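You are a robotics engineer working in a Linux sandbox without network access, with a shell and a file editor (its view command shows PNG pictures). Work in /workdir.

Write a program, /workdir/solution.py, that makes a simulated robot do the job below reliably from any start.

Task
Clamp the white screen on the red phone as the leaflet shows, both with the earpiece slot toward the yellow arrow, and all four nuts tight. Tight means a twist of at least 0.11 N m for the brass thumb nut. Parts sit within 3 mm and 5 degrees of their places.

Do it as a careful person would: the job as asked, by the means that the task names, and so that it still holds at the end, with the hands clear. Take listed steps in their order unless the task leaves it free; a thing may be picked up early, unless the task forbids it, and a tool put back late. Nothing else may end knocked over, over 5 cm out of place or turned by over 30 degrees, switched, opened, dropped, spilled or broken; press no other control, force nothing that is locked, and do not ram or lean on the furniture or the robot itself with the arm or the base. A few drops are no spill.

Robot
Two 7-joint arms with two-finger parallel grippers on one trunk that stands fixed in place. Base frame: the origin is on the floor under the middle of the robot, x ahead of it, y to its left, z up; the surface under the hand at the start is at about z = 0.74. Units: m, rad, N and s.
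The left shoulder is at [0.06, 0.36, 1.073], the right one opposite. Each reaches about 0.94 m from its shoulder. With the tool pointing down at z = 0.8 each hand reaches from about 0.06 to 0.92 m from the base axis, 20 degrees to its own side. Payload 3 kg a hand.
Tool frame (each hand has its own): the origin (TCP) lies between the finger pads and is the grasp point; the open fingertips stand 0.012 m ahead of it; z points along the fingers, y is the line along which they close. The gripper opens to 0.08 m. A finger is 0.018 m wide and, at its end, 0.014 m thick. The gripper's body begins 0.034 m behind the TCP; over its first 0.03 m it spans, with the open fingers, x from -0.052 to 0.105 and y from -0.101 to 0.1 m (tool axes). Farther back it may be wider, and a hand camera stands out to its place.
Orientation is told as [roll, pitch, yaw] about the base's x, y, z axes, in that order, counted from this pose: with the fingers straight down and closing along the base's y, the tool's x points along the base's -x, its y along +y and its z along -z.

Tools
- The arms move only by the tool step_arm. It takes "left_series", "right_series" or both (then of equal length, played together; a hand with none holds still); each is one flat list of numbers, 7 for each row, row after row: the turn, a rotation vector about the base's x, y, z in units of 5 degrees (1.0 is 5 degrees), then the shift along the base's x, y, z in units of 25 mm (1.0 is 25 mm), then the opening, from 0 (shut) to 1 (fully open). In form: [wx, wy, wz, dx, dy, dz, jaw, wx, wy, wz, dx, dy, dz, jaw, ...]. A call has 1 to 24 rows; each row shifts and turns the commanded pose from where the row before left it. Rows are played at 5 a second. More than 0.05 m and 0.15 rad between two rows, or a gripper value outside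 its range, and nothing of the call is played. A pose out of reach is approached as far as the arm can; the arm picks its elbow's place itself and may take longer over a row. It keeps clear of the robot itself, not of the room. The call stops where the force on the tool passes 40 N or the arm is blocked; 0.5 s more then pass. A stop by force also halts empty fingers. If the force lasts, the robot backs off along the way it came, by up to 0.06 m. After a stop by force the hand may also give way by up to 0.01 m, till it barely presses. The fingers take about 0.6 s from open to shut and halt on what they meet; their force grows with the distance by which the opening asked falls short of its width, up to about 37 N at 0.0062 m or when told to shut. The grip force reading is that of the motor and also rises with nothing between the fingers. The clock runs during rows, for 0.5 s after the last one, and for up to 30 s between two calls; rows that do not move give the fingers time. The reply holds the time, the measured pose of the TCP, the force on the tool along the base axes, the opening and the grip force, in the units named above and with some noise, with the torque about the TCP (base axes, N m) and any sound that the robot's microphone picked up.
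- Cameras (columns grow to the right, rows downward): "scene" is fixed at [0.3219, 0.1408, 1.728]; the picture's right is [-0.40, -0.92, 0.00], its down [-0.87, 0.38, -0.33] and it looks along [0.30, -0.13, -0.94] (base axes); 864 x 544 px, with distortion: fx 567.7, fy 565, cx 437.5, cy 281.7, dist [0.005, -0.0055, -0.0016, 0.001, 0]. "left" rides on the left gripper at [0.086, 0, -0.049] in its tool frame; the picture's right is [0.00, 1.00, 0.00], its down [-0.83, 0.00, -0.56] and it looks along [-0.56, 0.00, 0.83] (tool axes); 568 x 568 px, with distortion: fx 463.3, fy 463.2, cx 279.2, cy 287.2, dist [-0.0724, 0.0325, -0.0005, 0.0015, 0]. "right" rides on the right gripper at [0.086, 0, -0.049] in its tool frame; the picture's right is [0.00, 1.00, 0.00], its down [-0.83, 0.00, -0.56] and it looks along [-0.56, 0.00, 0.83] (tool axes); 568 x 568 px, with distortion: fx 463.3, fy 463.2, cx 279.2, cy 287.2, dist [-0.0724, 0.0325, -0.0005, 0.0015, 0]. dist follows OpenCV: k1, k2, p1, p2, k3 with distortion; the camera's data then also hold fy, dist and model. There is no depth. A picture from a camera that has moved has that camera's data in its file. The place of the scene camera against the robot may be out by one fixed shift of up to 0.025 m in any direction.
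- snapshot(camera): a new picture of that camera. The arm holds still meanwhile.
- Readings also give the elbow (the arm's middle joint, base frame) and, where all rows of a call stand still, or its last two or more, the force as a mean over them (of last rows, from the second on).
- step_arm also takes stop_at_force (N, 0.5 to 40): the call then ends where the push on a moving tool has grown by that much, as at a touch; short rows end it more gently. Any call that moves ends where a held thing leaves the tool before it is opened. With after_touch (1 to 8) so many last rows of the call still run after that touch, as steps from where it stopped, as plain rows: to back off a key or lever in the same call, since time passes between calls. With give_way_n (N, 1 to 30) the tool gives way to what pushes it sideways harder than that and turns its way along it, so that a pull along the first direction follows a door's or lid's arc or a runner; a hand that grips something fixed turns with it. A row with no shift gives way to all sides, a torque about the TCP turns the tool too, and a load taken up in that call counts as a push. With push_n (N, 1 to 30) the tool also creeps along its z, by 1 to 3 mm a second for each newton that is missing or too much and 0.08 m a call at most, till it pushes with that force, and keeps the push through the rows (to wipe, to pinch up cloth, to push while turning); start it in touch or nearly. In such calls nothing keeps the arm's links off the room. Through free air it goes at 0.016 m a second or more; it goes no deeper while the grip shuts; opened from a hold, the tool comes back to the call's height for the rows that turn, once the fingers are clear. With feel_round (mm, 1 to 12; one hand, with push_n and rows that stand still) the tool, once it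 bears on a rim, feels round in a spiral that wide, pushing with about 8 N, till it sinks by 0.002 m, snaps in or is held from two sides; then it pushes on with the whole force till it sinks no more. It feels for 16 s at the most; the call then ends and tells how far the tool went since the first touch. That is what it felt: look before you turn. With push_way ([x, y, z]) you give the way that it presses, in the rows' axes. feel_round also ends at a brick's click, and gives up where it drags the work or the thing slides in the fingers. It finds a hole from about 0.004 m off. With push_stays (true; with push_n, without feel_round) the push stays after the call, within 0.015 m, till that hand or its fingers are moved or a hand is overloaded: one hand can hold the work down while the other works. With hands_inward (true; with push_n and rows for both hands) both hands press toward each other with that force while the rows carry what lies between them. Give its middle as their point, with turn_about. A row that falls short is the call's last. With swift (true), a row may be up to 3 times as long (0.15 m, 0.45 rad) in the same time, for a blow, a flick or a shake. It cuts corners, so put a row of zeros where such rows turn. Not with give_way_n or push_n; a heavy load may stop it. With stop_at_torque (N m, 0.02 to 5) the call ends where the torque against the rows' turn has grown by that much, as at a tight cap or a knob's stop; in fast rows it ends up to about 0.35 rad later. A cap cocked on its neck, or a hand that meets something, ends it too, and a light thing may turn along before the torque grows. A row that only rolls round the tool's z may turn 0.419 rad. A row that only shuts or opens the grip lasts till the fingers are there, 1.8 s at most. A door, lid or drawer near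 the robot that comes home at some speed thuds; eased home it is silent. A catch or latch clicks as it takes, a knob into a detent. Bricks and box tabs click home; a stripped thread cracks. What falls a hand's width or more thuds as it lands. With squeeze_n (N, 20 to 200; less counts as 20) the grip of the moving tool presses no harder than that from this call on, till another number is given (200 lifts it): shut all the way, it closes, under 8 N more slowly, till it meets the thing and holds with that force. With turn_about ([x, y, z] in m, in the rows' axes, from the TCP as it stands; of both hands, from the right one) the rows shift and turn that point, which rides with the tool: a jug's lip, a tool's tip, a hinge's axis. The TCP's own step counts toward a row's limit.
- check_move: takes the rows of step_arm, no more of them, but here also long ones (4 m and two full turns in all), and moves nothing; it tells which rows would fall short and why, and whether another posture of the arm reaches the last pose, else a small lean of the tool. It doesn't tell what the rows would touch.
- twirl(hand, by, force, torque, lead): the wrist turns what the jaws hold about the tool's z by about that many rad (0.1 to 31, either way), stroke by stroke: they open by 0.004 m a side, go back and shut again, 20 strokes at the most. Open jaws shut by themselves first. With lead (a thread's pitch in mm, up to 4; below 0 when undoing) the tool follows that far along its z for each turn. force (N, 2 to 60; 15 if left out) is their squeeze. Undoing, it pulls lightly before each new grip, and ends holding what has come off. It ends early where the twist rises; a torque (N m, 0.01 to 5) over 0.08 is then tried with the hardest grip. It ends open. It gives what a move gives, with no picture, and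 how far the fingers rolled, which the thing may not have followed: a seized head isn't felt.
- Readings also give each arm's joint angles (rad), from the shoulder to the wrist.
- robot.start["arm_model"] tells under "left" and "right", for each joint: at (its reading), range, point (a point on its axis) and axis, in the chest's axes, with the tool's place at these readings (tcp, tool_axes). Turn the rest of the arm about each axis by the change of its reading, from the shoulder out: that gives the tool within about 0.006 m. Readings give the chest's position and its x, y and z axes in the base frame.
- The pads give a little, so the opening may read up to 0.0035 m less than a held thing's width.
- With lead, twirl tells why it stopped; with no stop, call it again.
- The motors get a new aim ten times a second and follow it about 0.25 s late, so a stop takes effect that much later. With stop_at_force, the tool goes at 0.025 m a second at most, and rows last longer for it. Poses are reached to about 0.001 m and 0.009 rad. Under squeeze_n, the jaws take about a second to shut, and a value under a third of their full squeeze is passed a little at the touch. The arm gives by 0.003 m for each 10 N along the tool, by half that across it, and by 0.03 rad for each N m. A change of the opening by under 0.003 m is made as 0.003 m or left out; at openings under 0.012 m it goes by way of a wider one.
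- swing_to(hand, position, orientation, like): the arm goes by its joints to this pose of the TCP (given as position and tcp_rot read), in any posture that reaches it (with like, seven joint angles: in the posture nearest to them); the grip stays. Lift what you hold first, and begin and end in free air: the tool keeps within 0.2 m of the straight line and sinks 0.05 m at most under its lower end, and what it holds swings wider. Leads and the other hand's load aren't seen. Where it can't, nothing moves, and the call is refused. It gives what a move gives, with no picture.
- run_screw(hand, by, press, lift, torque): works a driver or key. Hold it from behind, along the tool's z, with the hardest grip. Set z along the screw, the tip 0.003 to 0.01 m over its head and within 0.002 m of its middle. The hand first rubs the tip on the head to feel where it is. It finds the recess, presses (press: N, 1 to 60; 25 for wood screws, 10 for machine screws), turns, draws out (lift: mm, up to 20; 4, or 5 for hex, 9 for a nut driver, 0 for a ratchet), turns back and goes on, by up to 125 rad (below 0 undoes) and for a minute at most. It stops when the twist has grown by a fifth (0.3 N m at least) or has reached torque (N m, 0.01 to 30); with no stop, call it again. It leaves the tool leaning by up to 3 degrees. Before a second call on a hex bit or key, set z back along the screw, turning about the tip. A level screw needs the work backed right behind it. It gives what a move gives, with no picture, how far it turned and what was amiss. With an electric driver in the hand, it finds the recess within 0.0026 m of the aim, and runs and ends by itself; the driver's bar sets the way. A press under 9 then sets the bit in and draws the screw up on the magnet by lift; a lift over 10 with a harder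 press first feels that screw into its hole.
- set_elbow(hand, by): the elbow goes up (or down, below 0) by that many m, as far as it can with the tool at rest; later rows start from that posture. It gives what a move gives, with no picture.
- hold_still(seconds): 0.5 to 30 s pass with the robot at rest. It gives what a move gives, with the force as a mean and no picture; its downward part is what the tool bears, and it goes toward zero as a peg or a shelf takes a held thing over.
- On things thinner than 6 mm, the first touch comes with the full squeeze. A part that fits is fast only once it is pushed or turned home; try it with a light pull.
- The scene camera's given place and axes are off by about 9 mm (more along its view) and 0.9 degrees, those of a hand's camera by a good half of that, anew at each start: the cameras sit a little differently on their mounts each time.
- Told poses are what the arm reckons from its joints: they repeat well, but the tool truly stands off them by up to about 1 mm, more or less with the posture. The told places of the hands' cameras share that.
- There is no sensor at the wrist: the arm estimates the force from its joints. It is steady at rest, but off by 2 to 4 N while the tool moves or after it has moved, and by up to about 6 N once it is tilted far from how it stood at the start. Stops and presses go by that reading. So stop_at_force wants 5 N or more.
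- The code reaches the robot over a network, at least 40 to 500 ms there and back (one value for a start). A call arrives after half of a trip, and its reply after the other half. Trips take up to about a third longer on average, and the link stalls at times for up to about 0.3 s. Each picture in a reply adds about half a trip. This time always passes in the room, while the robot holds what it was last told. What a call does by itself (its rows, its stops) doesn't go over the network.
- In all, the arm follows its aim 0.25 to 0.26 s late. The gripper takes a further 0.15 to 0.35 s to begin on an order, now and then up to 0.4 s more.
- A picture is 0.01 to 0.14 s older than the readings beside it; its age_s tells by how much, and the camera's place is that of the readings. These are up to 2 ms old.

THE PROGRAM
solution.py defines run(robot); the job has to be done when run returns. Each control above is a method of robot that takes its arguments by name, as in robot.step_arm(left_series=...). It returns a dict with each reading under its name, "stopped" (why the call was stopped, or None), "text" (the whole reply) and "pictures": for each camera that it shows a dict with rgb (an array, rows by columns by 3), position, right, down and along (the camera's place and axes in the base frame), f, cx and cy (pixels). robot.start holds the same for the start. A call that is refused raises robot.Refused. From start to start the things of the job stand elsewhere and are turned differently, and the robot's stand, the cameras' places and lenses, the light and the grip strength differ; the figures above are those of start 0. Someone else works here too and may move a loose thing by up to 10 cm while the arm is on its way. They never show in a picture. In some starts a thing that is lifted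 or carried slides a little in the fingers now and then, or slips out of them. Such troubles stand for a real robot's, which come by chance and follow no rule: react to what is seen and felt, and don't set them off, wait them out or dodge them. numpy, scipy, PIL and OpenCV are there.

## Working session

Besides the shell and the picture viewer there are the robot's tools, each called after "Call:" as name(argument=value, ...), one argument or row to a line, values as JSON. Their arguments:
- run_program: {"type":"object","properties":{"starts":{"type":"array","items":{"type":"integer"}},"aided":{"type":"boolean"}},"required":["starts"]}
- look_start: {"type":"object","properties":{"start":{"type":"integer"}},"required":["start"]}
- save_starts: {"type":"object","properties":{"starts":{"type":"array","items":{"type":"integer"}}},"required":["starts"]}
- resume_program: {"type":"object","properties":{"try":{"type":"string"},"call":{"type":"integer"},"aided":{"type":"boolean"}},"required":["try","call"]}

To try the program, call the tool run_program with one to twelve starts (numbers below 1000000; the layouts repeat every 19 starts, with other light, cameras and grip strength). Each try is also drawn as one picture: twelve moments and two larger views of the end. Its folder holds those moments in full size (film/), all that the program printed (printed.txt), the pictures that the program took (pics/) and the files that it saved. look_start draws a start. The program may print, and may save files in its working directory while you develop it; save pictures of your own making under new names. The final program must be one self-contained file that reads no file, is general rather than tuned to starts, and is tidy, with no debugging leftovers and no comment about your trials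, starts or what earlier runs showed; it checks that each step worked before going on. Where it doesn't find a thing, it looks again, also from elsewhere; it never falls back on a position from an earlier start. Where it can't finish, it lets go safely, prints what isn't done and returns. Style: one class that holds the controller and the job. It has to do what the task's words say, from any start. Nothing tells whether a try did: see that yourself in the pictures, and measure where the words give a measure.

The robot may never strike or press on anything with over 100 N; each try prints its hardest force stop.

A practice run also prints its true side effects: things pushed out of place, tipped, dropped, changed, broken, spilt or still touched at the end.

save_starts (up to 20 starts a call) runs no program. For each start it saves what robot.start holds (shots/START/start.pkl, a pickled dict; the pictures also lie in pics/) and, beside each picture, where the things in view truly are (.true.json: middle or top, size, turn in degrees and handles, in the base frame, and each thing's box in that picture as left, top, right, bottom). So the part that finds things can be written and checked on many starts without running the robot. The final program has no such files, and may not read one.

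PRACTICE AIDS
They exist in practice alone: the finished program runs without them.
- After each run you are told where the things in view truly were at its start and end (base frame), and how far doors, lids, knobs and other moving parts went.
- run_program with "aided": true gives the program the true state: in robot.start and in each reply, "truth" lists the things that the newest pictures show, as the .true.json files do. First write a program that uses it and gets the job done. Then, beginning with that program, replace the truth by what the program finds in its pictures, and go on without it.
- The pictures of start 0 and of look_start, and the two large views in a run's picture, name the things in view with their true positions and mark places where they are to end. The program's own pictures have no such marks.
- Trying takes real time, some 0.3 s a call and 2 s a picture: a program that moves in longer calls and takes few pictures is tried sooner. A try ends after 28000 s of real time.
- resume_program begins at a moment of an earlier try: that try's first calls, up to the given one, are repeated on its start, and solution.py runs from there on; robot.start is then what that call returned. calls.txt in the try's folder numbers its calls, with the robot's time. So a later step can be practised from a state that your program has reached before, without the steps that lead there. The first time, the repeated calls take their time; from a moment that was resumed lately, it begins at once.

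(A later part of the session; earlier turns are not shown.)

```bash
cd /workdir; cat dev/src/g_plan*
```

```text
    # ----------------------------------------------------------------- planning

    def grasps(self, kind, place, plain=False):
        """Ways to take a lying part, each with the pose that the part then has in the tool.

        Where the hand has little room, its jaws may stand askew or off to one side:
        they turn and slide the part into line as they close.
        """
        size = np.array(SIZE[kind])
        on_side = kind == "bar" and abs(place[2, 1]) > abs(place[2, 2])
        fallen = kind == "nut" and place[2, 2] < 0.95
        across, width, height = (place[:3, 2], size[2], size[1]) if on_side else (place[:3, 1], size[1], size[2])
        base, slope = yaw_of(place), np.arcsin(across[2]) * (kind != "nut")
        skews = slides = asides = rolls = (0,)
        pitches = (0, -0.17, 0.17, -0.33, 0.33, 0.5, 0.66)
        if kind == "nut":
            skews, asides = np.arange(24) * np.pi / 24, (0, -0.012, 0.012, -0.023, 0.023)
            pitches += (-0.08, 0.08, -0.25, 0.25, -0.4)
            depths = (0.006, 0.004) if fallen else (0.003, 0)
        elif kind == "bar":
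            skews, slides = np.r_[0, 0.3:1.15:0.16, -0.3:-1.15:-0.16], (0, -0.018, 0.018, -0.034, 0.034, -0.046, 0.046)
            asides, rolls = (0, -0.012, 0.012, -0.023, 0.023), {0, round(slope, 1)}
            depths = (0.0055, 0.002, -0.001) if on_side else (0.003, 0.0005, -0.002)
        else:
            slides = (0, -0.015, 0.015, -0.03, 0.03, -0.042, 0.042)
            rolls = {0, round(slope, 1), round(slope / 2, 1), -0.04, 0.04}
            depths = {max(height / 2 - 0.0015, 0.002), height / 2 - 0.001, 0.0023 - height / 2}
        if plain:
            skews, slides, asides, rolls, pitches = skews[::6 if kind == "nut" else 99], (0,), (0,), (0,), (0,)
        end, skew, slide, aside, pitch, roll, depth = np.array(
            list(product((1, -1), skews, slides, asides, pitches, rolls, depths))).T
        tools = heading(base + skew + np.pi * (end < 0), pitch, roll * end)
        closing = tools[:, :3, 1]
        width = np.full(len(tools), width)
        if kind == "nut":
            facing = closing @ place[:3, 2]
            by_faces = np.abs(facing) > 0.9
            across = np.where(by_faces[:, None], place[:3, 2], unit(closing - np.outer(facing, place[:3, 2])))
            width[by_faces] = size[2]
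        turn = swing(across * np.sign(dot(across, closing))[:, None], closing)
        askew = length(turn)
        point = place[:3, 3] + np.outer(slide, place[:3, 0])
        middle = point + aside[:, None] * closing
        gap = (width + 0.018 * np.sin(askew)) / np.maximum(np.cos(askew), 0.1) + 2 * np.abs(aside) + 0.014
        tilt, uneven = np.abs(tools[:, 2, :3]), np.abs(roll - slope)
        rise = tilt[:, 2] * TIP + tilt[:, 0] * 0.009 - uneven * width / 2 - depth
        tools = shifted(tools, middle + np.outer(rise, UP))
        after = pose(middle, turn) @ pose(-point) @ place
        if kind == "nut":
            spin = np.arctan2(-dot(closing, after[:, :3, 0]), dot(closing, after[:, :3, 1]))
            after = after @ pose(turn=np.outer(spin * ~by_faces, UP))
        level = abs(place[2, 2]) > 0.99 or on_side
        good = (gap < FULL_GAP + 0.005) & (height / 2 + depth > 0.0021) & (level | (aside == 0))
        good &= askew < (0.3 if kind == "nut" else 1.15 if kind == "bar" and level else 0.45)
        cost = ((0.1 if fallen else 2) * np.abs(pitch) + 15 * np.abs(slide) + 40 * np.abs(aside) + 6 * askew
                + 2 * np.abs(roll) - 150 * depth)
        return SimpleNamespace(tool=tools[good], hold=(np.linalg.inv(tools) @ after)[good], after=after[good],
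                               gap=np.minimum(gap[good], FULL_GAP), cost=cost[good], askew=askew[good],
                               width=width[good], shoved=((askew > 0.25) | (aside != 0))[good])

    def strain(self, hand, tools, gap, boxes, tips=0.0004):
        """What it costs to put a hand at each of the poses; infinite where it can't be."""
        cost = np.full(len(tools), np.inf)
        good = np.flatnonzero(tools[:, 2, 2] < -np.cos(MOST_LEAN))
        good = good[self.reaches(hand, tools[good])] if len(good) else good
        tools, gap = tools[good], np.broadcast_to(gap, cost.shape)[good]
        if len(good):
            arm = self.posture(hand, tools)
            tip_floor, floor = self.hand_room(hand, tools, gap, boxes[:2])
            tip, rest = self.hand_room(hand, tools, gap, boxes[2:])
            tight = np.maximum(1 - rest / 0.01, 0) + np.maximum(1 - tip / 0.004, 0) + np.maximum(1 - floor / 0.005, 0)
            cost[good] = np.where((np.minimum(tip, tip_floor) > tips) & (np.minimum(rest, floor) > 0),
                                  tight + 0.1 * np.abs(arm.twist) + 0.3 * np.maximum(1 - arm.spare / 0.03, 0), np.inf)
        return cost

    def takes(self, hand, part, place, boxes, plain=False):
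        """The grasps of a part that a hand can make, the best first."""
        grasps = self.grasps(part.kind, place, plain)
        cost = grasps.cost + self.strain(hand, grasps.tool, grasps.gap, boxes) + 0.3 * (hand != self.hand)
        half = np.array(SIZE[part.kind]) / 2
        for tips, size in self.fingers(grasps.tool, grasps.width)[:2]:
            cost[room(tips, size, boxes, 0.001) < -0.0003] = np.inf
        cost[grasps.shoved & (room(grasps.after, half, boxes[2:]) < 0.001)] = np.inf
        cost[grasps.shoved & (room(grasps.after, half, boxes[:1]) < -0.002)] = np.inf
        order = np.argsort(cost)[:min(np.isfinite(cost).sum(), 300)]
        for height in (0.015, 0.03, 0.045, 0.06):
            order = order[np.isfinite(self.strain(hand, shifted(grasps.tool[order], height * UP), grasps.gap[order], boxes))]
        return [SimpleNamespace(hand=hand, tool=grasps.tool[i], hold=grasps.hold[i], gap=grasps.gap[i],
                                width=grasps.width[i], askew=grasps.askew[i], cost=cost[i]) for i in order]

    def transfer(self, takes, goals, boxes):
        """The best pair of a grasp and a goal, or None. A goal is a pose for the part and its cost."""
        if not takes:
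            return None
        hand, holds = takes[0].hand, np.array([take.hold for take in takes])
        tools = (np.array([goal.pose for goal in goals]) @ np.linalg.inv(holds)[:, None]).reshape(-1, 4, 4)
        cost = np.add.outer([take.cost for take in takes], [goal.cost for goal in goals]).ravel()
        cost += self.strain(hand, tools, np.repeat([take.width + 0.008 for take in takes], len(goals)), boxes, -0.001)
        yaws = self.posture(hand, np.array([take.tool for take in takes])).yaw
        cost += 0.05 * np.abs(self.posture(hand, tools).yaw - np.repeat(yaws, len(goals)))
        best = np.argmin(cost)
        if np.isinf(cost[best]):
            return None
        return SimpleNamespace(take=takes[best // len(goals)], goal=goals[best % len(goals)], cost=cost[best])

    def seat_of(self, kind, seat):
        """The pose of a part in one of its seats, in the clamp's frame."""
        half = SIZE[kind][2] / 2
        if kind == "nut":
            return self.nudge @ pose((*STUDS[seat], STACK_TOP + SIZE["bar"][2] + half - 0.002))
        if kind == "bar":
            return self.nudge @ pose((STUDS[seat][0], 0, STACK_TOP + half), np.pi / 2 * UP)
        under = SIZE["clamp"][2] + sum(SIZE[layer][2] for layer in LAYERS[:LAYERS.index(kind)])
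        return self.nudge @ pose((under + half) * UP, self.arrow)

    def goals(self, kind, seat):
        """The poses that will do for a part in a seat; a nut may lean a little toward a far-stretched arm."""
        place = self.seat_of(kind, seat)
        ways = 12 if kind == "nut" else 1 if kind in FRONT_MARK else 2
        return [SimpleNamespace(pose=place @ pose(turn=(lean, 0, 0)) @ pose(turn=2 * np.pi * way / ways * UP),
                                cost=30 * lean, seat=seat)
                for way in range(ways) for lean in (0, 0.015, 0.03, 0.05)[:4 if kind == "nut" else 1]]

    def in_base(self, goals):
        return [SimpleNamespace(pose=self.clamp @ goal.pose, cost=goal.cost, local=goal) for goal in goals]

    def direct(self, part, place, seat, boxes, plain=False):
        """The best way to take a part from a place straight to its seat, or None."""
        plans = []
        for hand in SIDE:
            takes = [take for take in self.takes(hand, part, place, boxes, plain) if take.askew < 0.06
                     and (take.hold[2, 2] < -0.998 and abs(take.hold[0, 3]) < 0.001 if part.kind == "nut"
                          else abs(take.hold[2, 2]) > 0.8)]
            plans.append(self.transfer(takes[:40], self.in_base(self.goals(part.kind, seat)), boxes))
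        return min(filter(None, plans), key=lambda plan: plan.cost, default=None)

    def free_spots(self, part, boxes):
        """Level poses on the bare bench with room around them, in the clamp's frame, the handiest first."""
        half = np.array(SIZE[part.kind]) / 2
        x, y, yaw = np.array(list(product(np.arange(-0.3, 0.31, 0.025), np.arange(-0.31, 0.11, 0.02),
                                          np.arange(1 if part.kind == "nut" else 4) * np.pi / 4))).T
        spots = pose(np.stack([x, y, 0 * x], -1), np.outer(yaw, UP))
        corners = np.array([(a, b, 0, 1) for a, b in product(*[(-h - 0.018, h + 0.018) for h in half[:2]])])
        floor = self.floor_height(np.einsum("nij,cj->nci", spots, corners))
        spots[:, 2, 3] = floor[:, 0] + half[2]
        clear = room(self.clamp @ spots, half, boxes[2:], 0.04)
        cost = (length(spots[:, :2, 3] - part.pose[:2, 3]) + length(spots[:, :2, 3]) - 4 * clear
                + 0.03 * (yaw % (np.pi / 2) > 0.1))
        good = (np.ptp(floor, axis=1) == 0) & (clear > 0.024)
        return spots[good][np.argsort(cost[good])]

    def releases(self, kind, spot, tilted, righting=True):
        """Poses in which to let go of a part at a spot, which lay with some tilt before.

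        It may be left to tip the last bit: a bar from its side onto its face, a nut from its top onto its rim,
        from there onto rim and collar, and from there upright.
        """
        if kind == "nut":
            tilts = [tilt for tilt in (0, 0.2, 0.4, 0.55, 0.75, 0.9, 1.05, 1.7, 1.85, 1.95) if tilt < max(tilted - 0.3, 0.1)]
            turns = [(0, side * tilt, 0) for tilt in (tilts if righting else [tilted]) for side in (1, -1)[:1 + (tilted > 0.1)]]
        else:
            turns = [(tilt, 0, 0) for tilt in (0, 1.1, -1.1, 1.17, -1.17, 1.25, -1.25)[:7 if kind == "bar" else 1]]
        ways = pose(turn=np.outer(np.linspace(0, 2 * np.pi, 12 if kind == "nut" else 2, endpoint=False), UP))
        goals = []
        for turn, drop in product(turns, (0, 0.003, 0.006, 0.01) if kind == "nut" and tilted > 0.3 else (0, 0.003)):
            tilt, leaning = length(np.array(turn)), pose(turn=turn)
            lift = drop - SIZE[kind][2] / 2 - carried(leaning, self.outlines[kind][:, 0])[:, 2].min()
            cost = 4 * tilt + 1.5 * (tilt > 0.6) + (200 if kind == "nut" else 600) * drop
            goals += [SimpleNamespace(pose=place, cost=cost, seat=None) for place in shifted(spot @ ways @ leaning, lift * UP)]
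        return goals

    def detour(self, part, seat, boxes):
        """A way to put a part down at a spot from where it can go straight to its seat, or None.

        A nut that has fallen over is put down nearer to upright, or else as it lies but with room around it.
        """
        place = self.clamp @ part.pose
        tilted = angle_between(place[:3, 2], UP)
        takes = [self.takes(hand, part, place, boxes)[:80] for hand in SIDE]
        if not any(takes):
            return None
        later, spots = boxes + self.assembly(), self.free_spots(part, boxes)[:400]
        for righting in (True, False)[:1 + (part.kind == "nut" and tilted > 0.3)]:
            failures = 0
            for spot in spots:
                if length(spot[:2, 3] - part.pose[:2, 3]) < 0.03 and (tilted < 0.3 or not righting):
                    continue
                if not righting and room((self.clamp @ spot)[None], np.array(SIZE["nut"]) / 2, later[2:], 0.08)[0] < 0.06:
                    continue
                if not any(self.takes(hand, part, self.clamp @ spot, later, True) for hand in self.placers(part.kind, seat)):
                    continue
                goals = self.in_base(self.releases(part.kind, spot, tilted, righting))
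                plans = [self.transfer(some, goals, boxes) for some in takes]
                if any(plans) and self.direct(part, self.clamp @ spot, seat, boxes, True):
                    return min(filter(None, plans), key=lambda plan: plan.cost)
                failures += 1
                if failures > 60:
                    break
        return None

    def slide_way(self, part, boxes):
        """A way to draw a part along, under the finger tips, to where it can be gripped."""
        place, half = self.clamp @ part.pose, np.array(SIZE[part.kind]) / 2
        nut, offsets = part.kind == "nut", (0, -0.008, 0.008)
        base = yaw_of(self.clamp if nut else place)
        yaw, slide, aside, pitch = np.array(list(product(
            np.arange(4) * np.pi / 2, offsets if nut else np.linspace(-0.6, 0.6, 5) * half[0],
            offsets[:1 if part.kind in LAYERS else 3], (0, -0.08, 0.08, -0.15, 0.15)))).T
        top = carried(place, self.outlines[part.kind][:, 0])[:, 2].max() - place[2, 3]
        tops = carried(pose(place[:3, 3], base * UP), np.stack([slide, aside, 0 * slide], 1))
        tops[:, 2] += top if nut else slide * place[2, 0] + np.abs(place[2, 1:3]) @ np.minimum(half[1:], 0.014)
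        tools = shifted(heading(base + yaw, pitch), tops) @ pose(np.outer(0.007 * np.sign(pitch), (1, 0, 0)) - TIP * UP)
        body = half * (0.8, 0.8, 1) if nut else half
        jammed = min(room(place[None], body, boxes[2:])[0], 0.002) - 0.0015
        lying = place if nut and abs(place[2, 2]) < 0.4 else pose(place[:3, 3], base * UP)
        options = []
        for distance, turn in product((0.025, 0.04, 0.06, 0.09, 0.12, 0.16, 0.2), np.arange(8) * np.pi / 4):
            ways = np.outer(np.linspace(0, distance, int(distance / 0.005)), pose(turn=(base + turn) * UP)[:3, 0])
            track = pose(ways) @ place
            if room(track, body, boxes[2:]).min() < jammed or room(track, body, boxes[:2]).min() < -0.005:
                continue
            end = shifted(lying, ways[-1])
            end = shifted(end, -gap_under(part.kind, end, boxes, 0.06) * UP)
            if end[2, 3] > place[2, 3] + 0.002 or self.on_clamp(end) and end[2, 3] < place[2, 3] - 0.01:
                continue
            ease = min((take.cost for hand in SIDE for take in self.takes(hand, part, end, boxes)[:1]), default=np.inf)
            for hand in SIDE if ease < 2.5 else ():
                cost = np.max([self.strain(hand, shifted(tools, way), 0.004, boxes, -0.001)
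                               for way in (*ways[::3], ways[-1])], 0)
                follows = np.isfinite(self.strain(hand, shifted(tools, end[:3, 3] - place[:3, 3]), 0.004, boxes, -0.001))
                cost += (4 * np.abs(pitch) - 10 * slide * np.cos(turn) + 20 * np.abs(slide * np.sin(turn))
                         + 60 * np.hypot(aside, slide * nut) + 10 * distance + 0.5 * abs(np.sin(turn)) * (not nut)
                         + 0.5 * ease + 0.5 * ~follows + 0.3 * (hand != self.hand))
                best = np.argmin(cost)
                if np.isfinite(cost[best]):
                    options.append(SimpleNamespace(hand=hand, tool=tools[best], way=ways[-1], follows=follows[best],
                                                   cost=cost[best]))
            if len(options) > 6:
                break
        return min(options, key=lambda option: option.cost, default=None)

    def on_clamp(self, place):
        """Whether the middle of a thing lies over the clamp."""
        return np.all(np.abs(carried(np.linalg.inv(self.clamp @ self.nudge), place[:3, 3])[:2]) < np.array(SIZE["clamp"][:2]) / 2)

    def placers(self, kind, seat):
        """The hands that come near enough to a seat."""
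        tool = shifted(heading(0.0), (self.clamp @ self.seat_of(kind, seat))[:3, 3] + TIP * UP)
        return [hand for hand in SIDE if self.posture(hand, tool).spare > -0.008]

    def assembly(self):
        """The room that the finished job takes up over the clamp."""
        return [block((x - 0.012, x + 0.012, -0.054, 0.054, 0, 0.067), self.clamp) for x, _ in STUDS[:2]]
```

```bash
cd /workdir; cat dev/src/f_measure*; cat dev/trace.py
```

```text
    # ----------------------------------------------------------- finding things

    @staticmethod
    def stances(kind, place):
        """The ways that a kind of part may lie near a level pose."""
        if kind == "nut":
            leaning = [pose(turn=way * UP) @ pose(turn=(0, tilt, 0))
                       for tilt in (0.7, np.pi / 2, np.pi - 0.7) for way in np.arange(10) * np.pi / 5]
            return [place @ turn for turn in (np.eye(4), pose(turn=(0, np.pi, 0)), *leaning)]
        if kind == "bar":
            return [place @ pose((0, aside, 0), turn) for aside in (0, -0.004, 0.004, -0.008, 0.008)
                    for turn in ((0, 0, 0), (np.pi / 2, 0, 0), (0.4, 0, 0), (-0.4, 0, 0), (0, 0.2, 0), (0, -0.2, 0))]
        return [place @ pose(turn=end * UP) @ pose(turn=turn) for end in (0, np.pi)[:1 + (kind in FRONT_MARK)]
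                for turn in ((0, 0, 0), (0.3, 0, 0), (-0.3, 0, 0), (0, 0.2, 0), (0, -0.2, 0))]

    def identify(self, part, guesses, views):
        """The best fit of a lying part to two views, from several first guesses."""
        kind, boxes, solids = part.kind, self.screens(part), self.obstacles(part)

        def fitted(guess, reaches, leeway=(0.15, 0.15, 0.1, 0.006, 0.006, 0.006)):
            place, support = self.fit(kind, guess, views, leeway, reaches, boxes)
            points = carried(np.linalg.inv(self.clamp) @ place, self.outlines[kind][:, 0])
            sunk = max(np.max(self.floor_height(points) - points[:, 2]),
                       -room(place[None], np.array(SIZE[kind]) / 2, self.leaflet_boxes())[0] - 0.004)
            afloat = gap_under(kind, place, solids) if kind in self.rests or kind not in LAYERS else 0
            support -= 30 * np.clip(max(sunk, afloat) - 0.003, 0, 0.005)
            return place, support * self.likeness(kind, place, views, boxes)

        schedules = [(0.003, 0.002, 0.001), (0.006, 0.004, 0.003, 0.002, 0.001)][:1 if kind == "nut" else 2]
        fits = sorted((fitted(*start) for start in product(guesses, schedules)), key=lambda fit: -fit[1])
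        fits = [fitted(place, (0.002, 0.001, 0.001)) for place, _ in fits[:3]]
        for flat in [laid_flat(kind, place, solids, 0.0075) for place, _ in fits]:
            if flat is not None:
                fits.append(fitted(flat, (0.003, 0.002, 0.001, 0.001), (0.003, 0.003, 0.1, 0.006, 0.006, 0.0003)))
        place, support = max(fits, key=lambda fit: fit[1])
        return self.front_forward(kind, place, views), support

    def tidy(self, part, place):
        """A fitted pose in the clamp's frame, right side up, and level where it lies on a level surface."""
        if part.kind == "nut":
            axis = place[:3, 2]
            yaw = yaw_of(self.clamp) if abs(axis[2]) > 0.993 else np.arctan2(axis[1], axis[0])
            tilt = np.pi * (axis[2] < 0) if abs(axis[2]) > 0.993 else angle_between(axis, UP)
            place = pose(place[:3, 3], yaw * UP) @ pose(turn=(0, tilt, 0))
        elif place[2, 2] < 0:
            place = place @ pose(turn=(np.pi, 0, 0))
        flat = laid_flat(part.kind, place, self.obstacles(part), 0.0028)
        return np.linalg.inv(self.clamp) @ (place if flat is None else flat)

    def locate(self, part, views):
        """Where the views show a part near its last place: its pose and how well it fits."""
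        kind, last = part.kind, self.clamp @ part.pose
        best = self.identify(part, [last], views)
        if best[1] > SURE + 0.1 and part.measured:
            return best
        floor = self.clamp[2, 3] + (0.006 if kind == "bar" else 0.011)

        def merit(fit):
            return fit[1] - length(fit[0][:3, 3] - last[:3, 3])

        for height in (floor, floor + 0.022, floor + 0.044, floor + 0.058):
            near, tried = np.array([*last[:2, 3], height]), []
            found = [(*hit, pair) for pair in (views, views[::-1])
                     for hit in self.spot(pair[0], kind, near, (0.14, 0.14), self.screens(part, 0.004), 2)]
            for score, place, pair in sorted(found, key=lambda hit: -hit[0]):
                if score > 0.3 and all(length(place[:3, 3] - other) > 0.006 for other in tried):
                    tried.append(place[:3, 3])
                    fit = self.identify(part, self.stances(kind, shifted(place, -0.003 * UP)), views)
                    if fit[1] < SURE + 0.1:
                        guesses = self.stances(kind, self.home_in(kind, place, pair))
                        fit = max(fit, self.identify(part, guesses, views), key=lambda fit: fit[1])
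                    best = max(best, fit, key=merit)
            if merit(best) > SURE:
                break
        if kind == "nut" and best[1] > LIKELY:
            best = max(best, self.identify(part, self.stances(kind, pose(best[0][:3, 3])), views), key=lambda fit: fit[1])
        return best

    def glance(self, target, distance, earlier=(), but=None):
        """A picture of the target with the working hand's camera, or with the other's if it is too far."""
        for hand in sorted(SIDE, key=lambda hand: (hand != self.hand, -SIDE[hand] * target[1])):
            goal = self.viewpoint(hand, target, distance, earlier, but)
            if goal is not None:
                self.use(hand)
                return self.picture_from(goal)
        return None

    def look(self, part):
        """Measure a part from two sides; False if it isn't near its last place."""
        views = []
        for distance in (0.22, 0.19, 0.27, 0.22, 0.19):
            target = (self.clamp @ part.pose)[:3, 3]
            view = self.glance(target, distance, views, part)
            if view is None:
                continue
            views.append(view)
            if len(views) > 1:
                place, support = self.locate(part, views[-2:])
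                if support > LIKELY:
                    part.pose = self.tidy(part, place)
                part.measured = support > SURE - 0.03 * (len(views) - 2) and length(place[:3, 3] - target) < 0.035
                if part.measured:
                    return True
                if len(views) > 2 and support < LIKELY:
                    break
        return False

    def candidates(self, view, kind, centre, half, but=None):
        """Likely places of a kind of part in one wide view, the best first, in the clamp's frame."""
        boxes, found = self.screens(but, 0.004), []
        centre = np.array([*centre[:2], self.clamp[2, 3] + (0.006 if kind == "bar" else 0.011)])
        for score, place in self.spot(view, kind, centre, half, boxes, COUNT[kind] + 3):
            place, support = self.fit(kind, shifted(place, -0.002 * UP), [view], (1e-4, 1e-4, 0.1, 0.01, 0.01, 0.002),
                                      (0.005, 0.004, 0.003, 0.002), boxes)
            place = self.front_forward(kind, place, [view])
            if score > 0.3 and support > (0.35 if kind == "bar" else 0.2):
                score *= support * self.likeness(kind, place, [view], boxes) ** 2
                found.append((score, np.linalg.inv(self.clamp) @ place))
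        return [place for _, place in sorted(found, key=lambda hit: -hit[0])]

    def overview(self):
        if self.hand:
            self.park(self.hand)
        return self.picture("scene")

    def likely_places(self, part):
        """Where a lost part may be: as seen from above, on top of the clamp, and as the hands' cameras see it."""
        yield from self.candidates(self.overview(), part.kind, carried(self.clamp, (0, -0.06, 0)), (0.33, 0.44), part)[:2]
        yield pose(STACK_TOP * UP)
        for y, x in product((0.05, -0.2), (0.25, 0.0, -0.25)):
            stop = carried(self.clamp, (x, y, 0))
            view = self.glance(stop, 0.36)
            if view:
                yield from self.candidates(view, part.kind, stop, (0.2, 0.2), part)[:2]

    def search(self, part):
        """Look for a part all over the bench."""
        part.pose = None
        for place in self.likely_places(part):
            part.pose, part.measured = place, False
            if self.look(part):
                return
            part.pose = None
        raise LookupError(f"the {part.kind} is not to be found")

    def clamp_in(self, view, centre, half):
        """The clamp's pose as one view shows it, or None."""
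        fits = []
        for _, place in self.spot(view, "clamp", centre, half, [], 3):
            place = place @ pose(-SIZE["clamp"][2] * UP, np.pi * (place[:3, 1] @ place[:3, 3] < 0) * UP)
            sight = unit(place[:3, 3] - self.eye(view)[:3, 3])
            fits += [self.fit("clamp", shifted(place, depth * sight + along * place[:3, 0]), [view],
                              (1e-4, 1e-4, 0.1, 0.01, 0.01, 0.01), (0.008, 0.006, 0.004, 0.003, 0.002, 0.002), [])
                     for depth, along in product((-0.028, -0.014, 0, 0.014, 0.028), (-0.009, 0, 0.009))]
        place, support = max(fits, key=lambda fit: fit[1], default=(None, 0))
        return place if support > LIKELY else None

    def find_clamp(self, scene):
        """A first place for the clamp: from the scene camera, else from above with the hands' cameras."""
        level = TABLE_HEIGHT + BOARD_THICKNESS
        middle = np.array([0.68, 0.0, level + SIZE["clamp"][2]])
        place = self.clamp_in(scene, middle, (0.3, 0.45))
        for y in (0.1, -0.1, 0.3, -0.3):
            if place is None:
                self.use("left" if y > 0 else "right")
                self.free_move(shifted(heading(0.0), (0.55, y, 1.05)))
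                place = self.clamp_in(self.picture(), middle, (0.3, 0.45))
        if place is None:
            raise LookupError("the clamp is not to be found")
        self.clamp = pose((*place[:2, 3], level), turn_of(place))

    def feel_height(self):
        """Touch the bed of the empty clamp, if the hand gets there; returns the close views taken on the way."""
        tools = shifted(heading(yaw_of(self.clamp) + np.arange(4) * np.pi / 2),
                        carried(self.clamp, (0, 0, SIZE["clamp"][2] + TIP + 0.0004)))
        cost = self.strain(self.hand, tools, 0.02, self.obstacles(), -0.002)
        if np.isinf(cost.min()):
            return []
        tool, self.gap[self.hand] = tools[np.argmin(cost)], 0.02
        self.travel(shifted(tool, 0.035 * UP))
        view = self.picture()
        height = self.lower(tool, 0.015)
        if self.state["stopped"]:
            self.clamp = shifted(self.clamp, height * UP)
        self.rise()
        return [view]

    def fit_clamp(self, views):
        """Correct the clamp's place and the hand camera's together; False if the views don't bear them out."""
        lens = self.lens[self.hand]
        for aside, along, depth in product((0, -0.01, 0.01), (0, -0.01, 0.01), (0, -0.012, 0.012, -0.024, 0.024)):
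            self.lens[self.hand] = lens @ pose(depth * UP)
            fitted, support = self.fit("clamp", self.clamp @ pose((along, aside, 0)), views,
                                       (1e-5, 1e-5, 0.05, 0.01, 0.01, 1e-6),
                                       (0.014, 0.012, 0.009, 0.006, 0.004, 0.003, 0.002, 0.001, 0.001), [],
                                       (0.02, 0.02, 0.02, 0.008, 0.008, 0.012))
            if support > SURE:
                self.clamp = self.clamp_for[self.hand] = pose(fitted[:3, 3], yaw_of(fitted) * UP)
                self.arrow = turn_of(np.linalg.inv(fitted) @ self.front_forward("clamp", fitted, views))
                return True
        self.lens[self.hand] = lens
        return False

    def calibrate(self, hand):
        """Look at the clamp from all round: that gives its place for this arm and the camera's on the hand."""
        self.use(hand)
        views, place = [], None
        for distance in (0.27, 0.22, 0.22, 0.22, 0.22, 0.3, 0.25, 0.2):
            goal = self.viewpoint(hand, carried(self.clamp, (0, 0, 0.02)), distance, views)
            if goal is None:
                continue
            views.append(self.picture_from(goal))
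            if place is None:
                place = self.clamp_in(views[-1], carried(self.clamp, (0, 0, SIZE["clamp"][2])), (0.16, 0.16))
                self.clamp = self.clamp if place is None else pose((*place[:2, 3], self.clamp[2, 3]), turn_of(place))
            if len(views) >= 5 and self.fit_clamp(views) and self.fit_clamp(views + self.feel_height()):
                return
        raise LookupError(f"the {hand} camera gets no good view of the clamp")

    def follow_clamp(self):
        """See whether the clamp has been nudged on the bench; if so, its seats and what is in them go along."""
        views = []
        for _ in range(2):
            views += filter(None, [self.glance(carried(self.clamp @ self.nudge, 0.02 * UP), 0.25, views)])
        if len(views) < 2:
            return
        before = self.clamp @ self.nudge
        place, support = self.fit("clamp", before, views, (1e-5, 1e-5, 0.1, 0.01, 0.01, 1e-6),
                                  (0.01, 0.006, 0.004, 0.003, 0.002, 0.001, 0.001),
                                  [self.part_box(part) for part in self.others()])
        moved = np.linalg.inv(before) @ place
        if support > SURE and length(moved[:2, 3]) + 0.06 * abs(yaw_of(moved)) > 0.001:
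            change = self.nudge @ moved @ np.linalg.inv(self.nudge)
            self.nudge = change @ self.nudge
            for part in self.parts:
                if part.seat is not None:
                    part.pose = change @ part.pose

    def survey(self):
        """Find the clamp, correct all three cameras on it, and take stock of the parts."""
        for hand in SIDE:
            self.park(hand)
        scene = self.picture("scene")
        self.find_clamp(scene)
        for hand in sorted(SIDE, key=lambda hand: -SIDE[hand] * self.clamp[1, 3]):
            self.calibrate(hand)
        place = self.clamp_in(scene, carried(self.clamp, (0, 0, SIZE["clamp"][2])), (0.16, 0.16))
        if place is not None:
            eye = self.eye(scene)
            self.lens["scene"] = np.linalg.inv(eye) @ self.clamp @ np.linalg.inv(place) @ eye
        self.take_stock(scene)

    def note_rest(self, layer):
        """Each layer starts out on two ribs, which stay behind."""
        self.rests[layer.kind] = pose((*layer.pose[:2, 3], 0), yaw_of(layer.pose) * UP)

    def take_stock(self, scene):
        """Note where the parts lie. The layers get a close look, since from afar a glare can make them look alike."""
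        for kind in ("green pad", "orange pad", "phone", "screen", "plate", "bar", "nut"):
            places = self.candidates(scene, kind, carried(self.clamp, (0, -0.05, 0)), (0.29, 0.42))
            for place in (places + [None] * COUNT[kind])[:COUNT[kind]]:
                self.parts.append(SimpleNamespace(kind=kind, pose=place, hold=None, measured=False, seat=None,
                                                  snags=[], drift=0.0))
        layers = [part for part in self.parts if part.kind in LAYERS and part.pose is not None]
        for layer in sorted(layers, key=lambda layer: SIDE[self.hand] * layer.pose[0, 3]):
            self.note_rest(layer)
            self.use("left" if (self.clamp @ layer.pose)[1, 3] > 0 else "right")
            if not self.look(layer):
                layer.pose = None
                del self.rests[layer.kind]
        for part in self.parts:
            if part.pose is None:
                self.search(part)
            if part.kind in LAYERS:
                self.note_rest(part)



# ---- development tracing (not part of the final program)
import pickle as _pk, time as _tm, traceback as _tb
np.set_printoptions(precision=4, suppress=True, linewidth=200)
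_log = open('trace.txt', 'w', buffering=1); _depth = [0]; _shots = []
def _P(j, T, local=True):
    if T is None: return 'None'
    L = np.linalg.inv(j.clamp) @ T if local and j.clamp is not None else T
    return f"{np.round(L[:3,3]*1000,1).tolist()} yaw{np.degrees(np.arctan2(L[1,0],L[0,0])):.1f} " + (f"z{np.round(L[:3,2],2).tolist()}" if abs(L[2,2]) < .9998 else '')
def _say(j, *a): print(f"{j.state['t']:7.1f}", '  ' * _depth[0], *a, file=_log)
def _st(j):
    h = j.hand
    return '' if not h else f"{h} tool {_P(j, j.tool())} gap {j.state[h+'_finger_gap']} F{j.state[h+'_ft_force']} {(j.state.get('stopped') or '').replace('the force on the tool changed by as much as was asked', 'TOUCH').replace('the twist at the wrist rose to the torque asked for', 'TWIST').split('; the commanded')[0].split('hand): ')[-1]}"
def _wrap(name, pre=None, post=None):
    f = getattr(ScreenClampJob, name)
    def g(j, *a, **k):
        if pre: _say(j, name, pre(j, *a, **k))
        _depth[0] += 1
        try: r = f(j, *a, **k)
        except Exception as e:
            _depth[0] -= 1
            if not getattr(e, '_told', 0):
                _say(j, name, 'RAISED', repr(e), _st(j)); e._told = 1
                if type(e) not in (RuntimeError, LookupError): _tb.print_exc(file=_log); _b.print('BUG', repr(e))
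            raise
        _depth[0] -= 1
        if post: _say(j, name, '->', post(j, r, *a, **k))
        return r
    setattr(ScreenClampJob, name, g)
_wrap('calibrate', None, lambda j, r, h: f"{h} {_P(j, j.clamp, False)} lens {np.round(j.lens[h][:3,3]*1000,1)}")
_wrap('survey', None, lambda j, r: ''.join(f"\n            {p.kind} {_P(j, p.pose, False)}" for p in j.parts))
_wrap('advance', lambda j, k: f'======== {k} {j.free_seats(k)}')
_wrap('follow_clamp', None, lambda j, r: _P(j, j.nudge, False))
_wrap('run_further', None, lambda j, r, n, s: f'{r} {s}') if 0 else None
_wrap('locate', None, lambda j, r, p, v: f"{p.kind} {_P(j, r[0])} sup {r[1]:.2f} pics {[x.number for x in v]}" + _true(j, p.kind, r[0]))
_wrap('feel_height', None, lambda j, r: f"{j.clamp[2,3]*1000:.1f} {len(r)}")
_wrap('unwind', lambda j: j.reading('joint angles'), lambda j, r: j.reading('joint angles'))
_wrap('search', lambda j, p: p.kind)
_wrap('make_room', lambda j, p: p.kind)
_wrap('slide', lambda j, p, plan: f"{np.round(plan.way @ j.clamp[:3,:3]*1000)} follows {plan.follows} tool {_P(j, plan.tool)}", lambda j, r, *a: _st(j))
_wrap('carry_out', lambda j, p, plan: f"{p.kind} {plan.take.hand} cost {plan.cost:.2f} take {_P(j, plan.take.tool)} gap {plan.take.gap:.3f} skew {plan.take.askew:.2f} goal {_P(j, plan.goal.local.pose, False)} seat {plan.goal.local.seat}")
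_wrap('pick', None, lambda j, r, p, t: _st(j) + ' hold ' + _P(j, p.hold, False))
_wrap('check_hold', None, lambda j, r: _P(j, j.held.hold, False))
_wrap('lower', None, lambda j, r, *a, **k: f"{r*1000:.1f} " + _st(j))
_wrap('twirl', None, lambda j, r, *a: f"{a} {r} strokes {j.state.get('strokes')} j7 {j.reading('joint angles')[6]} " + _st(j))
_wrap('let_go', lambda j, p: _P(j, j.tool() @ j.held.hold))
_wrap('seated', None, lambda j, r, p: f"{r} {p.kind}")
_wrap('recover', lambda j: _st(j))
_wrap('set_gap', None, lambda j, r, g, **k: f"{g:.3f}: gap {j.reading('finger_gap')} force {j.reading('finger_force')}")
def _fit(j, kind, guess, views, leeway, reaches, boxes, *a):
    r = _fit0(j, kind, guess, views, leeway, reaches, boxes, *a)
    import sys
    who = sys._getframe(1).f_code.co_name
    if who in ('pick', 'seated', 'check_hold', 'follow_clamp'):
        d = np.linalg.inv(guess) @ r[0]
        if who != 'check_hold' or r[1] > _best[0]: _say(j, 'fit', who, kind, f"moved {np.round(d[:3,3]*1000,1)} {np.round(np.degrees(turn_of(d)),1)} sup {r[1]:.2f} pic {views[0].number}")
        _best[0] = max(_best[0], r[1])
        _shots.append(dict(who=who, kind=kind, guess=guess, place=r[0], sup=r[1], number=views[0].number))
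    return r
_fit0 = ScreenClampJob.fit; ScreenClampJob.fit = _fit; _best = [0]; _views = []
def _picture(j, camera=None):
    v = _picture0(j, camera); v.number = len(_views); _best[0] = 0
    _views.append(dict(camera=v.camera, shot={**v.shot, 'rgb': cv2.imencode('.jpg', v.shot['rgb'], [1, 96])[1]}, gap=j.state.get(v.camera + '_finger_gap', .08), t=j.state['t'], clamp=j.clamp, lens=dict(j.lens),
                       joints=j.state.get(v.camera + '_joint angles'), parts=[dict(vars(p)) for p in j.parts], rests=dict(j.rests), nudge=j.nudge, truth=_truth[0]))
    return v
_picture0 = ScreenClampJob.picture; ScreenClampJob.picture = _picture
_rng = np.random.default_rng(int(__import__('re').search(r'start(\d+)', __import__('os').getcwd() + ' start0').group(1)) + SEED); _drop = [None]; _truth = [[]]
def _pick(j, part, take):
    _drop[0] = None; _pick0(j, part, take)
    part.drops = getattr(part, 'drops', 0)
    if _rng.random() < DROP * (.3 if part.kind in LAYERS else 1) / (1 + part.drops) ** 2.5: _drop[0] = j.state['t'] + _rng.uniform(.3, 6.5)
_pick0 = ScreenClampJob.pick; ScreenClampJob.pick = _pick
class _Opener:
    def __init__(s, robot, jaw): s.robot, s.jaw = robot, jaw
    def step_arm(s, **k):
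        (name, rows), = k.items(); rows = list(rows)
        rows[-1] = rows[-8] = s.jaw
        return s.robot.step_arm(**{name: rows})
def _play(j, tools, **o):
    if j.held and _drop[0] is not None and not o and j.gap[j.hand] == 0:
        k = max(int((_drop[0] - j.state['t']) / .2), 0)
        if k < min(len(tools), 22):
            _drop[0] = None; part, robot = j.held, j.robot; part.drops += 1
            rows = np.concatenate([tools, tools[-1:], tools[-1:]])[:k + 2]
            j.robot, j.held = _Opener(robot, min((j.reading('finger_gap') + .014) / .08, 1)), None
            _play0(j, rows); j.robot, j.held = robot, part
            _say(j, 'DROPPED', part.kind, _st(j)); j.lose_held()
    r = _play0(j, tools, **o)
    if r and 'stop_at_force' not in o: _say(j, 'PLAY', o, r, _st(j))
    return r
_play0 = ScreenClampJob.play; ScreenClampJob.play = _play
import builtins as _b
def print(*a, **k):
    if 'file' in k: return _b.print(*a, **k)
    _b.print('   >>>', *a, file=_log)
    if a[0] != 'done:': _b.print(*a)
_NAMES = {'green rubber pad':'green pad','red phone body':'phone','white phone screen':'screen','orange rubber pad':'orange pad','aluminium pressure plate':'plate','black clamp bar':'bar','brass thumb nut':'nut'}
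def _true(j, kind, T):
    c = [t for t in _truth[0] if _NAMES.get(t['name']) == kind]
    if not c: return ''
    t = min(c, key=lambda t: length(np.array(t['centre']) - T[:3, 3]))
    return f" TRUE {np.round(carried(np.linalg.inv(j.clamp), t['centre'])*1000).astype(int).tolist()} yaw{t['yaw']} tilt{t['tilt']}"
class _Spy:
    def __init__(s, robot): s._r = robot
    def __getattr__(s, n): return getattr(s._r, n)
    def snapshot(s, **k):
        r = s._r.snapshot(**k); t = r.get('truth') or []
        _truth[0] = t.get('things', []) if isinstance(t, dict) else t
        return r
if FAST:
    def _run_down(j, nut): j.twirl(3, SNUG); j.rise(); nut.pose = shifted(nut.pose, .005 * UP)
    _seated0 = ScreenClampJob.seated
    ScreenClampJob.run_down = _run_down; ScreenClampJob.tighten = lambda j: None
    ScreenClampJob.seated = lambda j, p: p.kind == 'nut' or _seated0(j, p)
def _twist(j, nut, torque):
    if _truth[0]: j.picture()
    before = _true(j, 'nut', j.clamp @ nut.pose); r = _twist0(j, nut, torque)
    if _truth[0]: j.picture(); _say(j, 'nut before', before, 'after', _true(j, 'nut', j.clamp @ nut.pose))
    return r
_twist0 = ScreenClampJob.twist; ScreenClampJob.twist = _twist
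def run(robot):
    j = ScreenClampJob(_Spy(robot))
    try: j.run()
    except Exception: _tb.print_exc(file=_log); raise
    finally:
        _pk.dump(dict(views=_views, fits=_shots, mount=j.mount), open('views.pkl', 'wb'))
        _b.print('end t', j.state['t'], 'cpu', round(_tm.process_time()))
```

```bash
cd /workdir; grep -n "twirl\|nut before\|>>>\|RAISED\|unwind" runs/019_start2/trace.txt | cut -c1-260 | tail -50; echo; grep -n "twirl\|nut before\|>>>\|RAISED\|unwind" runs/019_start7/trace.txt | cut -c1-260 | tail -40
```

```text
24:   >>> done: finding the clamp and the parts
25:   >>> done: freeing the nuts
39:   >>> done: fitting the green pad
53:   >>> done: fitting the phone
67:   >>> done: fitting the screen
81:   >>> done: fitting the orange pad
108:   >>> done: fitting the plate
138:   >>> done: fitting the bars
146:  467.2    carry_out RAISED RuntimeError('the nut slipped out') right tool [235.4, 72.7, 40.3] yaw-52.7  gap 0.0 F[0.1, -0.3, 0.4] the held thing left the tool
147:   >>> the nut slipped out
161:  530.2      twirl -> (3, 0.06) (3.002, False) strokes 2 j7 1.491 right tool [-35.7, -41.5, 73.6] yaw-142.2  gap 0.035 F[0.8, -0.8, -0.6] 
162:  590.7      twirl -> (22, 0.06) (8.884, False) strokes 7 j7 0.991 right tool [-35.8, -41.6, 72.1] yaw-110.0  gap 0.0367 F[0.7, -1.3, -0.5] 
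163:  651.6      twirl -> (22, 0.06) (7.295, False) strokes 8 j7 0.953 right tool [-35.8, -41.8, 71.9] yaw-107.6  gap 0.0348 F[0.2, -2.2, -1.5] 
164:  720.8      twirl -> (22, 0.06) (10.472, False) strokes 8 j7 1.904 right tool [-36.1, -42.2, 70.1] yaw-168.0  gap 0.0348 F[1.1, -0.5, -0.8] 
165:  781.1      twirl -> (22, 0.06) (8.168, True) strokes 7 j7 -0.087 right tool [-35.3, -42.6, 69.1] yaw-40.8  gap 0.0348 F[0.6, -1.4, -0.2] TWIST
193:  871.7      twirl -> (3, 0.06) (3.002, False) strokes 2 j7 1.389 right tool [35.6, 42.4, 76.4] yaw-141.9  gap 0.0343 F[1.2, -1.1, 0.0] 
194:  941.5      twirl -> (22, 0.06) (16.232, False) strokes 6 j7 1.857 right tool [35.9, 42.5, 75.1] yaw-172.7  gap 0.0365 F[0.3, -1.2, -0.4] 
195: 1009.8      twirl -> (22, 0.06) (12.584, False) strokes 7 j7 1.848 right tool [36.2, 41.6, 73.2] yaw-172.3  gap 0.0346 F[1.4, -0.6, -0.6] 
196: 1087.5      twirl -> (22, 0.06) (5.428, True) strokes 10 j7 -1.721 right tool [36.2, 41.4, 70.6] yaw50.3  gap 0.0348 F[1.3, 0.8, -0.3] TWIST
209: 1133.5      twirl -> (3, 0.06) (3.002, False) strokes 3 j7 1.428 right tool [35.8, -42.6, 77.0] yaw-142.2  gap 0.035 F[1.7, -0.9, 0.0] 
210: 1206.7      twirl -> (22, 0.06) (16.406, False) strokes 6 j7 2.059 right tool [36.1, -42.6, 73.6] yaw176.7  gap 0.0367 F[1.9, -0.8, -0.5] 
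211: 1271.0      twirl -> (22, 0.06) (9.425, False) strokes 8 j7 2.063 right tool [36.1, -42.6, 72.9] yaw177.1  gap 0.0348 F[1.0, -1.0, -1.1] 
212: 1346.2      twirl -> (22, 0.06) (10.193, True) strokes 8 j7 -0.77 right tool [36.5, -43.0, 69.8] yaw-1.7  gap 0.0348 F[0.1, -1.2, -0.9] TWIST
226: 1411.1      twirl -> (3, 0.06) (3.002, False) strokes 4 j7 -2.279 left tool [-34.8, 40.3, 72.1] yaw99.1  gap 0.0348 F[2.0, -1.1, 0.1] 
227: 1473.7      twirl -> (22, 0.06) (13.788, False) strokes 5 j7 -3.431 left tool [-34.8, 40.2, 69.3] yaw28.6  gap 0.0348 F[0.9, 0.1, -0.4] 
228: 1547.2      twirl -> (22, 0.06) (15.708, False) strokes 6 j7 -3.444 left tool [-34.6, 40.7, 67.2] yaw27.7  gap 0.0348 F[0.5, 0.4, 0.4] 
229: 1609.9      twirl -> (22, 0.06) (5.358, True) strokes 8 j7 -1.621 left tool [-34.6, 40.5, 66.9] yaw141.2  gap 0.0348 F[0.2, -0.3, -0.4] TWIST
232:   >>> done: fitting the nuts
236: 1636.6  twirl -> (8, 0.2) (0.192, True) strokes 2 j7 0.304 left tool [-34.9, -43.9, 66.3] yaw-102.8  gap 0.0348 F[-0.1, 0.1, -0.5] TWIST
237: 1637.6  nut before  TRUE [-35, -45, 57] yaw161.0 tilt0 after  TRUE [-35, -45, 57] yaw145.0 tilt0
239: 1680.5  twirl -> (8, 0.2) (4.887, True) strokes 5 j7 -1.168 left tool [37.0, 40.5, 66.5] yaw164.8  gap 0.0353 F[1.3, -0.2, -0.2] TWIST
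240: 1681.4  nut before  TRUE [37, 40, 57] yaw-108.0 tilt0 after  TRUE [37, 39, 57] yaw-123.0 tilt0
242: 1701.7  twirl -> (8, 0.2) (0.035, True) strokes 2 j7 0.428 left tool [37.3, -43.8, 66.5] yaw-99.8  gap 0.0348 F[-1.1, -0.7, 0.0] TWIST
243: 1702.5  nut before  TRUE [37, -45, 57] yaw156.0 tilt0 after  TRUE [37, -45, 57] yaw148.0 tilt0
245: 1751.6  twirl -> (8, 0.2) (6.44, True) strokes 5 j7 -2.587 left tool [-34.8, 39.9, 66.7] yaw79.9  gap 0.0348 F[0.0, -0.3, 0.7] TWIST
246: 1752.5  nut before  TRUE [-35, 39, 57] yaw28.0 tilt0 after  TRUE [-35, 40, 57] yaw13.0 tilt0
248: 1822.0  twirl -> (8, 0.2) (4.433, False) strokes 10 j7 -3.663 left tool [-36.1, -43.3, 68.3] yaw-5.6  gap 0.0365 F[-1.0, -0.1, -0.3] 
249:   >>> the left arm fell short
252:   >>> the left arm fell short
254:   >>> the left arm fell short
256:   >>> the left arm fell short
258:   >>> the left arm fell short
259: 1840.1  recover RAISED LookupError('the hand does not come free') left tool [-36.1, -43.3, 68.3] yaw-5.6  gap 0.0797 F[-0.8, 0.0, -0.2] 
260:   >>> stopped, since the hand does not come free; not done: tightening the nuts
261:   >>> not done: clearing the hands, since the left arm fell short

219: 1183.0      twirl -> (22, 0.06) (16.581, False) strokes 6 j7 2.073 right tool [36.0, -43.0, 69.8] yaw167.4  gap 0.0367 F[1.7, -0.5, -0.1] 
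220: 1257.6      twirl -> (22, 0.06) (15.708, False) strokes 6 j7 2.073 right tool [36.7, -43.6, 67.0] yaw167.2  gap 0.0348 F[1.9, -0.8, -0.4] 
221: 1296.0      twirl -> (22, 0.06) (2.147, True) strokes 5 j7 1.136 right tool [36.6, -43.1, 67.0] yaw-134.6  gap 0.0348 F[1.3, 0.2, 0.2] TWIST
234: 1361.3      twirl -> (3, 0.06) (3.002, False) strokes 4 j7 -2.276 left tool [-35.3, 41.6, 72.7] yaw99.1  gap 0.0348 F[-0.9, -2.1, 1.1] 
235: 1421.4      twirl -> (22, 0.06) (13.788, False) strokes 5 j7 -3.414 left tool [-35.1, 42.1, 70.4] yaw28.6  gap 0.0348 F[-1.1, 0.1, 1.0] 
236: 1489.4      twirl -> (22, 0.06) (12.584, False) strokes 7 j7 -3.409 left tool [-35.8, 41.8, 69.1] yaw28.6  gap 0.0348 F[-0.2, -0.2, 0.6] 
237: 1550.4      twirl -> (22, 0.06) (8.36, True) strokes 7 j7 -1.684 left tool [-35.3, 41.2, 67.8] yaw135.7  gap 0.0348 F[-0.5, -1.3, -0.2] TWIST
240:   >>> done: fitting the nuts
244: 1584.0  twirl -> (8, 0.2) (0.803, True) strokes 2 j7 0.599 left tool [-35.8, -43.4, 66.8] yaw-87.2  gap 0.037 F[-0.6, -1.7, 0.8] TWIST
245: 1584.9  nut before  TRUE [-35, -42, 58] yaw-94.0 tilt0 after  TRUE [-35, -42, 58] yaw-107.0 tilt0
247: 1605.5  twirl -> (8, 0.2) (0.803, True) strokes 2 j7 0.749 left tool [36.3, 41.5, 66.9] yaw-78.9  gap 0.037 F[-1.0, -1.7, 0.3] TWIST
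248: 1606.4  nut before  TRUE [37, 42, 58] yaw-174.0 tilt0 after  TRUE [37, 42, 58] yaw171.0 tilt0
250: 1624.6  twirl -> (8, 0.2) (0.035, True) strokes 2 j7 0.485 left tool [36.2, -42.9, 66.7] yaw-100.1  gap 0.0348 F[-1.0, 0.5, 1.4] TWIST
251: 1625.5  nut before  TRUE [36, -42, 58] yaw-22.0 tilt0 after  TRUE [36, -42, 58] yaw-33.0 tilt0
253: 1647.3  twirl -> (8, 0.2) (0.035, True) strokes 2 j7 0.353 left tool [-35.6, 40.8, 66.7] yaw-98.5  gap 0.0348 F[-0.8, -1.5, 0.7] TWIST
254: 1648.2  nut before  TRUE [-35, 42, 58] yaw113.0 tilt0 after  TRUE [-35, 42, 58] yaw104.0 tilt0
256: 1675.0  twirl -> (8, 0.2) (3.316, True) strokes 3 j7 -1.489 left tool [-35.5, -42.6, 67.6] yaw137.8  gap 0.0348 F[-0.5, -0.8, 1.1] TWIST
257: 1676.0  nut before  TRUE [-36, -42, 58] yaw-107.0 tilt0 after  TRUE [-36, -42, 58] yaw-108.0 tilt0
259: 1700.5  twirl -> (8, 0.2) (0.681, True) strokes 2 j7 -2.173 left tool [36.2, 41.6, 66.4] yaw100.9  gap 0.037 F[-2.2, -1.0, -0.1] TWIST
260: 1701.4  nut before  TRUE [37, 42, 58] yaw171.0 tilt0 after  TRUE [37, 42, 58] yaw169.0 tilt0
262: 1777.5  twirl -> (8, 0.2) (4.416, False) strokes 10 j7 -3.662 left tool [35.1, -42.3, 68.2] yaw-8.9  gap 0.036 F[-1.5, -1.2, 1.2] 
263: 1779.2  nut before  TRUE [36, -42, 58] yaw-33.0 tilt0 after  TRUE [36, -42, 58] yaw-34.0 tilt0
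264: 1779.2  unwind [-0.309  1.576  1.51   1.525 -1.573  1.511 -3.644]
265: 1783.7  unwind RAISED RuntimeError('the left arm fell short') left tool [32.4, -43.3, 91.6] yaw-8.9  gap 0.036 F[0.5, -1.5, -0.6] 
266:   >>> the left arm fell short
269: 1786.2      unwind [-0.321  1.606  1.539  1.539 -1.604  1.541 -3.643]
270: 1789.2      unwind RAISED RuntimeError('the left arm fell short') left tool [32.5, -43.3, 91.6] yaw-8.9  gap 0.047 F[0.4, -1.6, -0.5] 
271:   >>> the left arm fell short
273: 1791.4      unwind [-0.321  1.606  1.539  1.539 -1.604  1.541 -3.643]
274: 1794.4      unwind RAISED RuntimeError('the left arm fell short') left tool [32.5, -43.3, 91.6] yaw-8.9  gap 0.0581 F[0.4, -1.6, -0.5] 
275:   >>> the left arm fell short
277: 1796.9      unwind [-0.321  1.606  1.539  1.539 -1.604  1.541 -3.643]
278: 1799.9      unwind RAISED RuntimeError('the left arm fell short') left tool [32.5, -43.3, 91.7] yaw-8.9  gap 0.0691 F[0.3, -1.6, -0.5] 
279:   >>> the left arm fell short
281: 1802.4      unwind [-0.321  1.606  1.539  1.539 -1.604  1.541 -3.643]
282: 1805.5      unwind RAISED RuntimeError('the left arm fell short') left tool [32.5, -43.3, 91.7] yaw-8.9  gap 0.0799 F[0.3, -1.6, -0.5] 
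283:   >>> the left arm fell short
284: 1805.5  recover RAISED LookupError('the hand does not come free') left tool [32.5, -43.3, 91.7] yaw-8.9  gap 0.0799 F[0.3, -1.6, -0.5] 
285:   >>> stopped, since the hand does not come free; not done: tightening the nuts
286:   >>> not done: clearing the hands, since the left arm fell short
```

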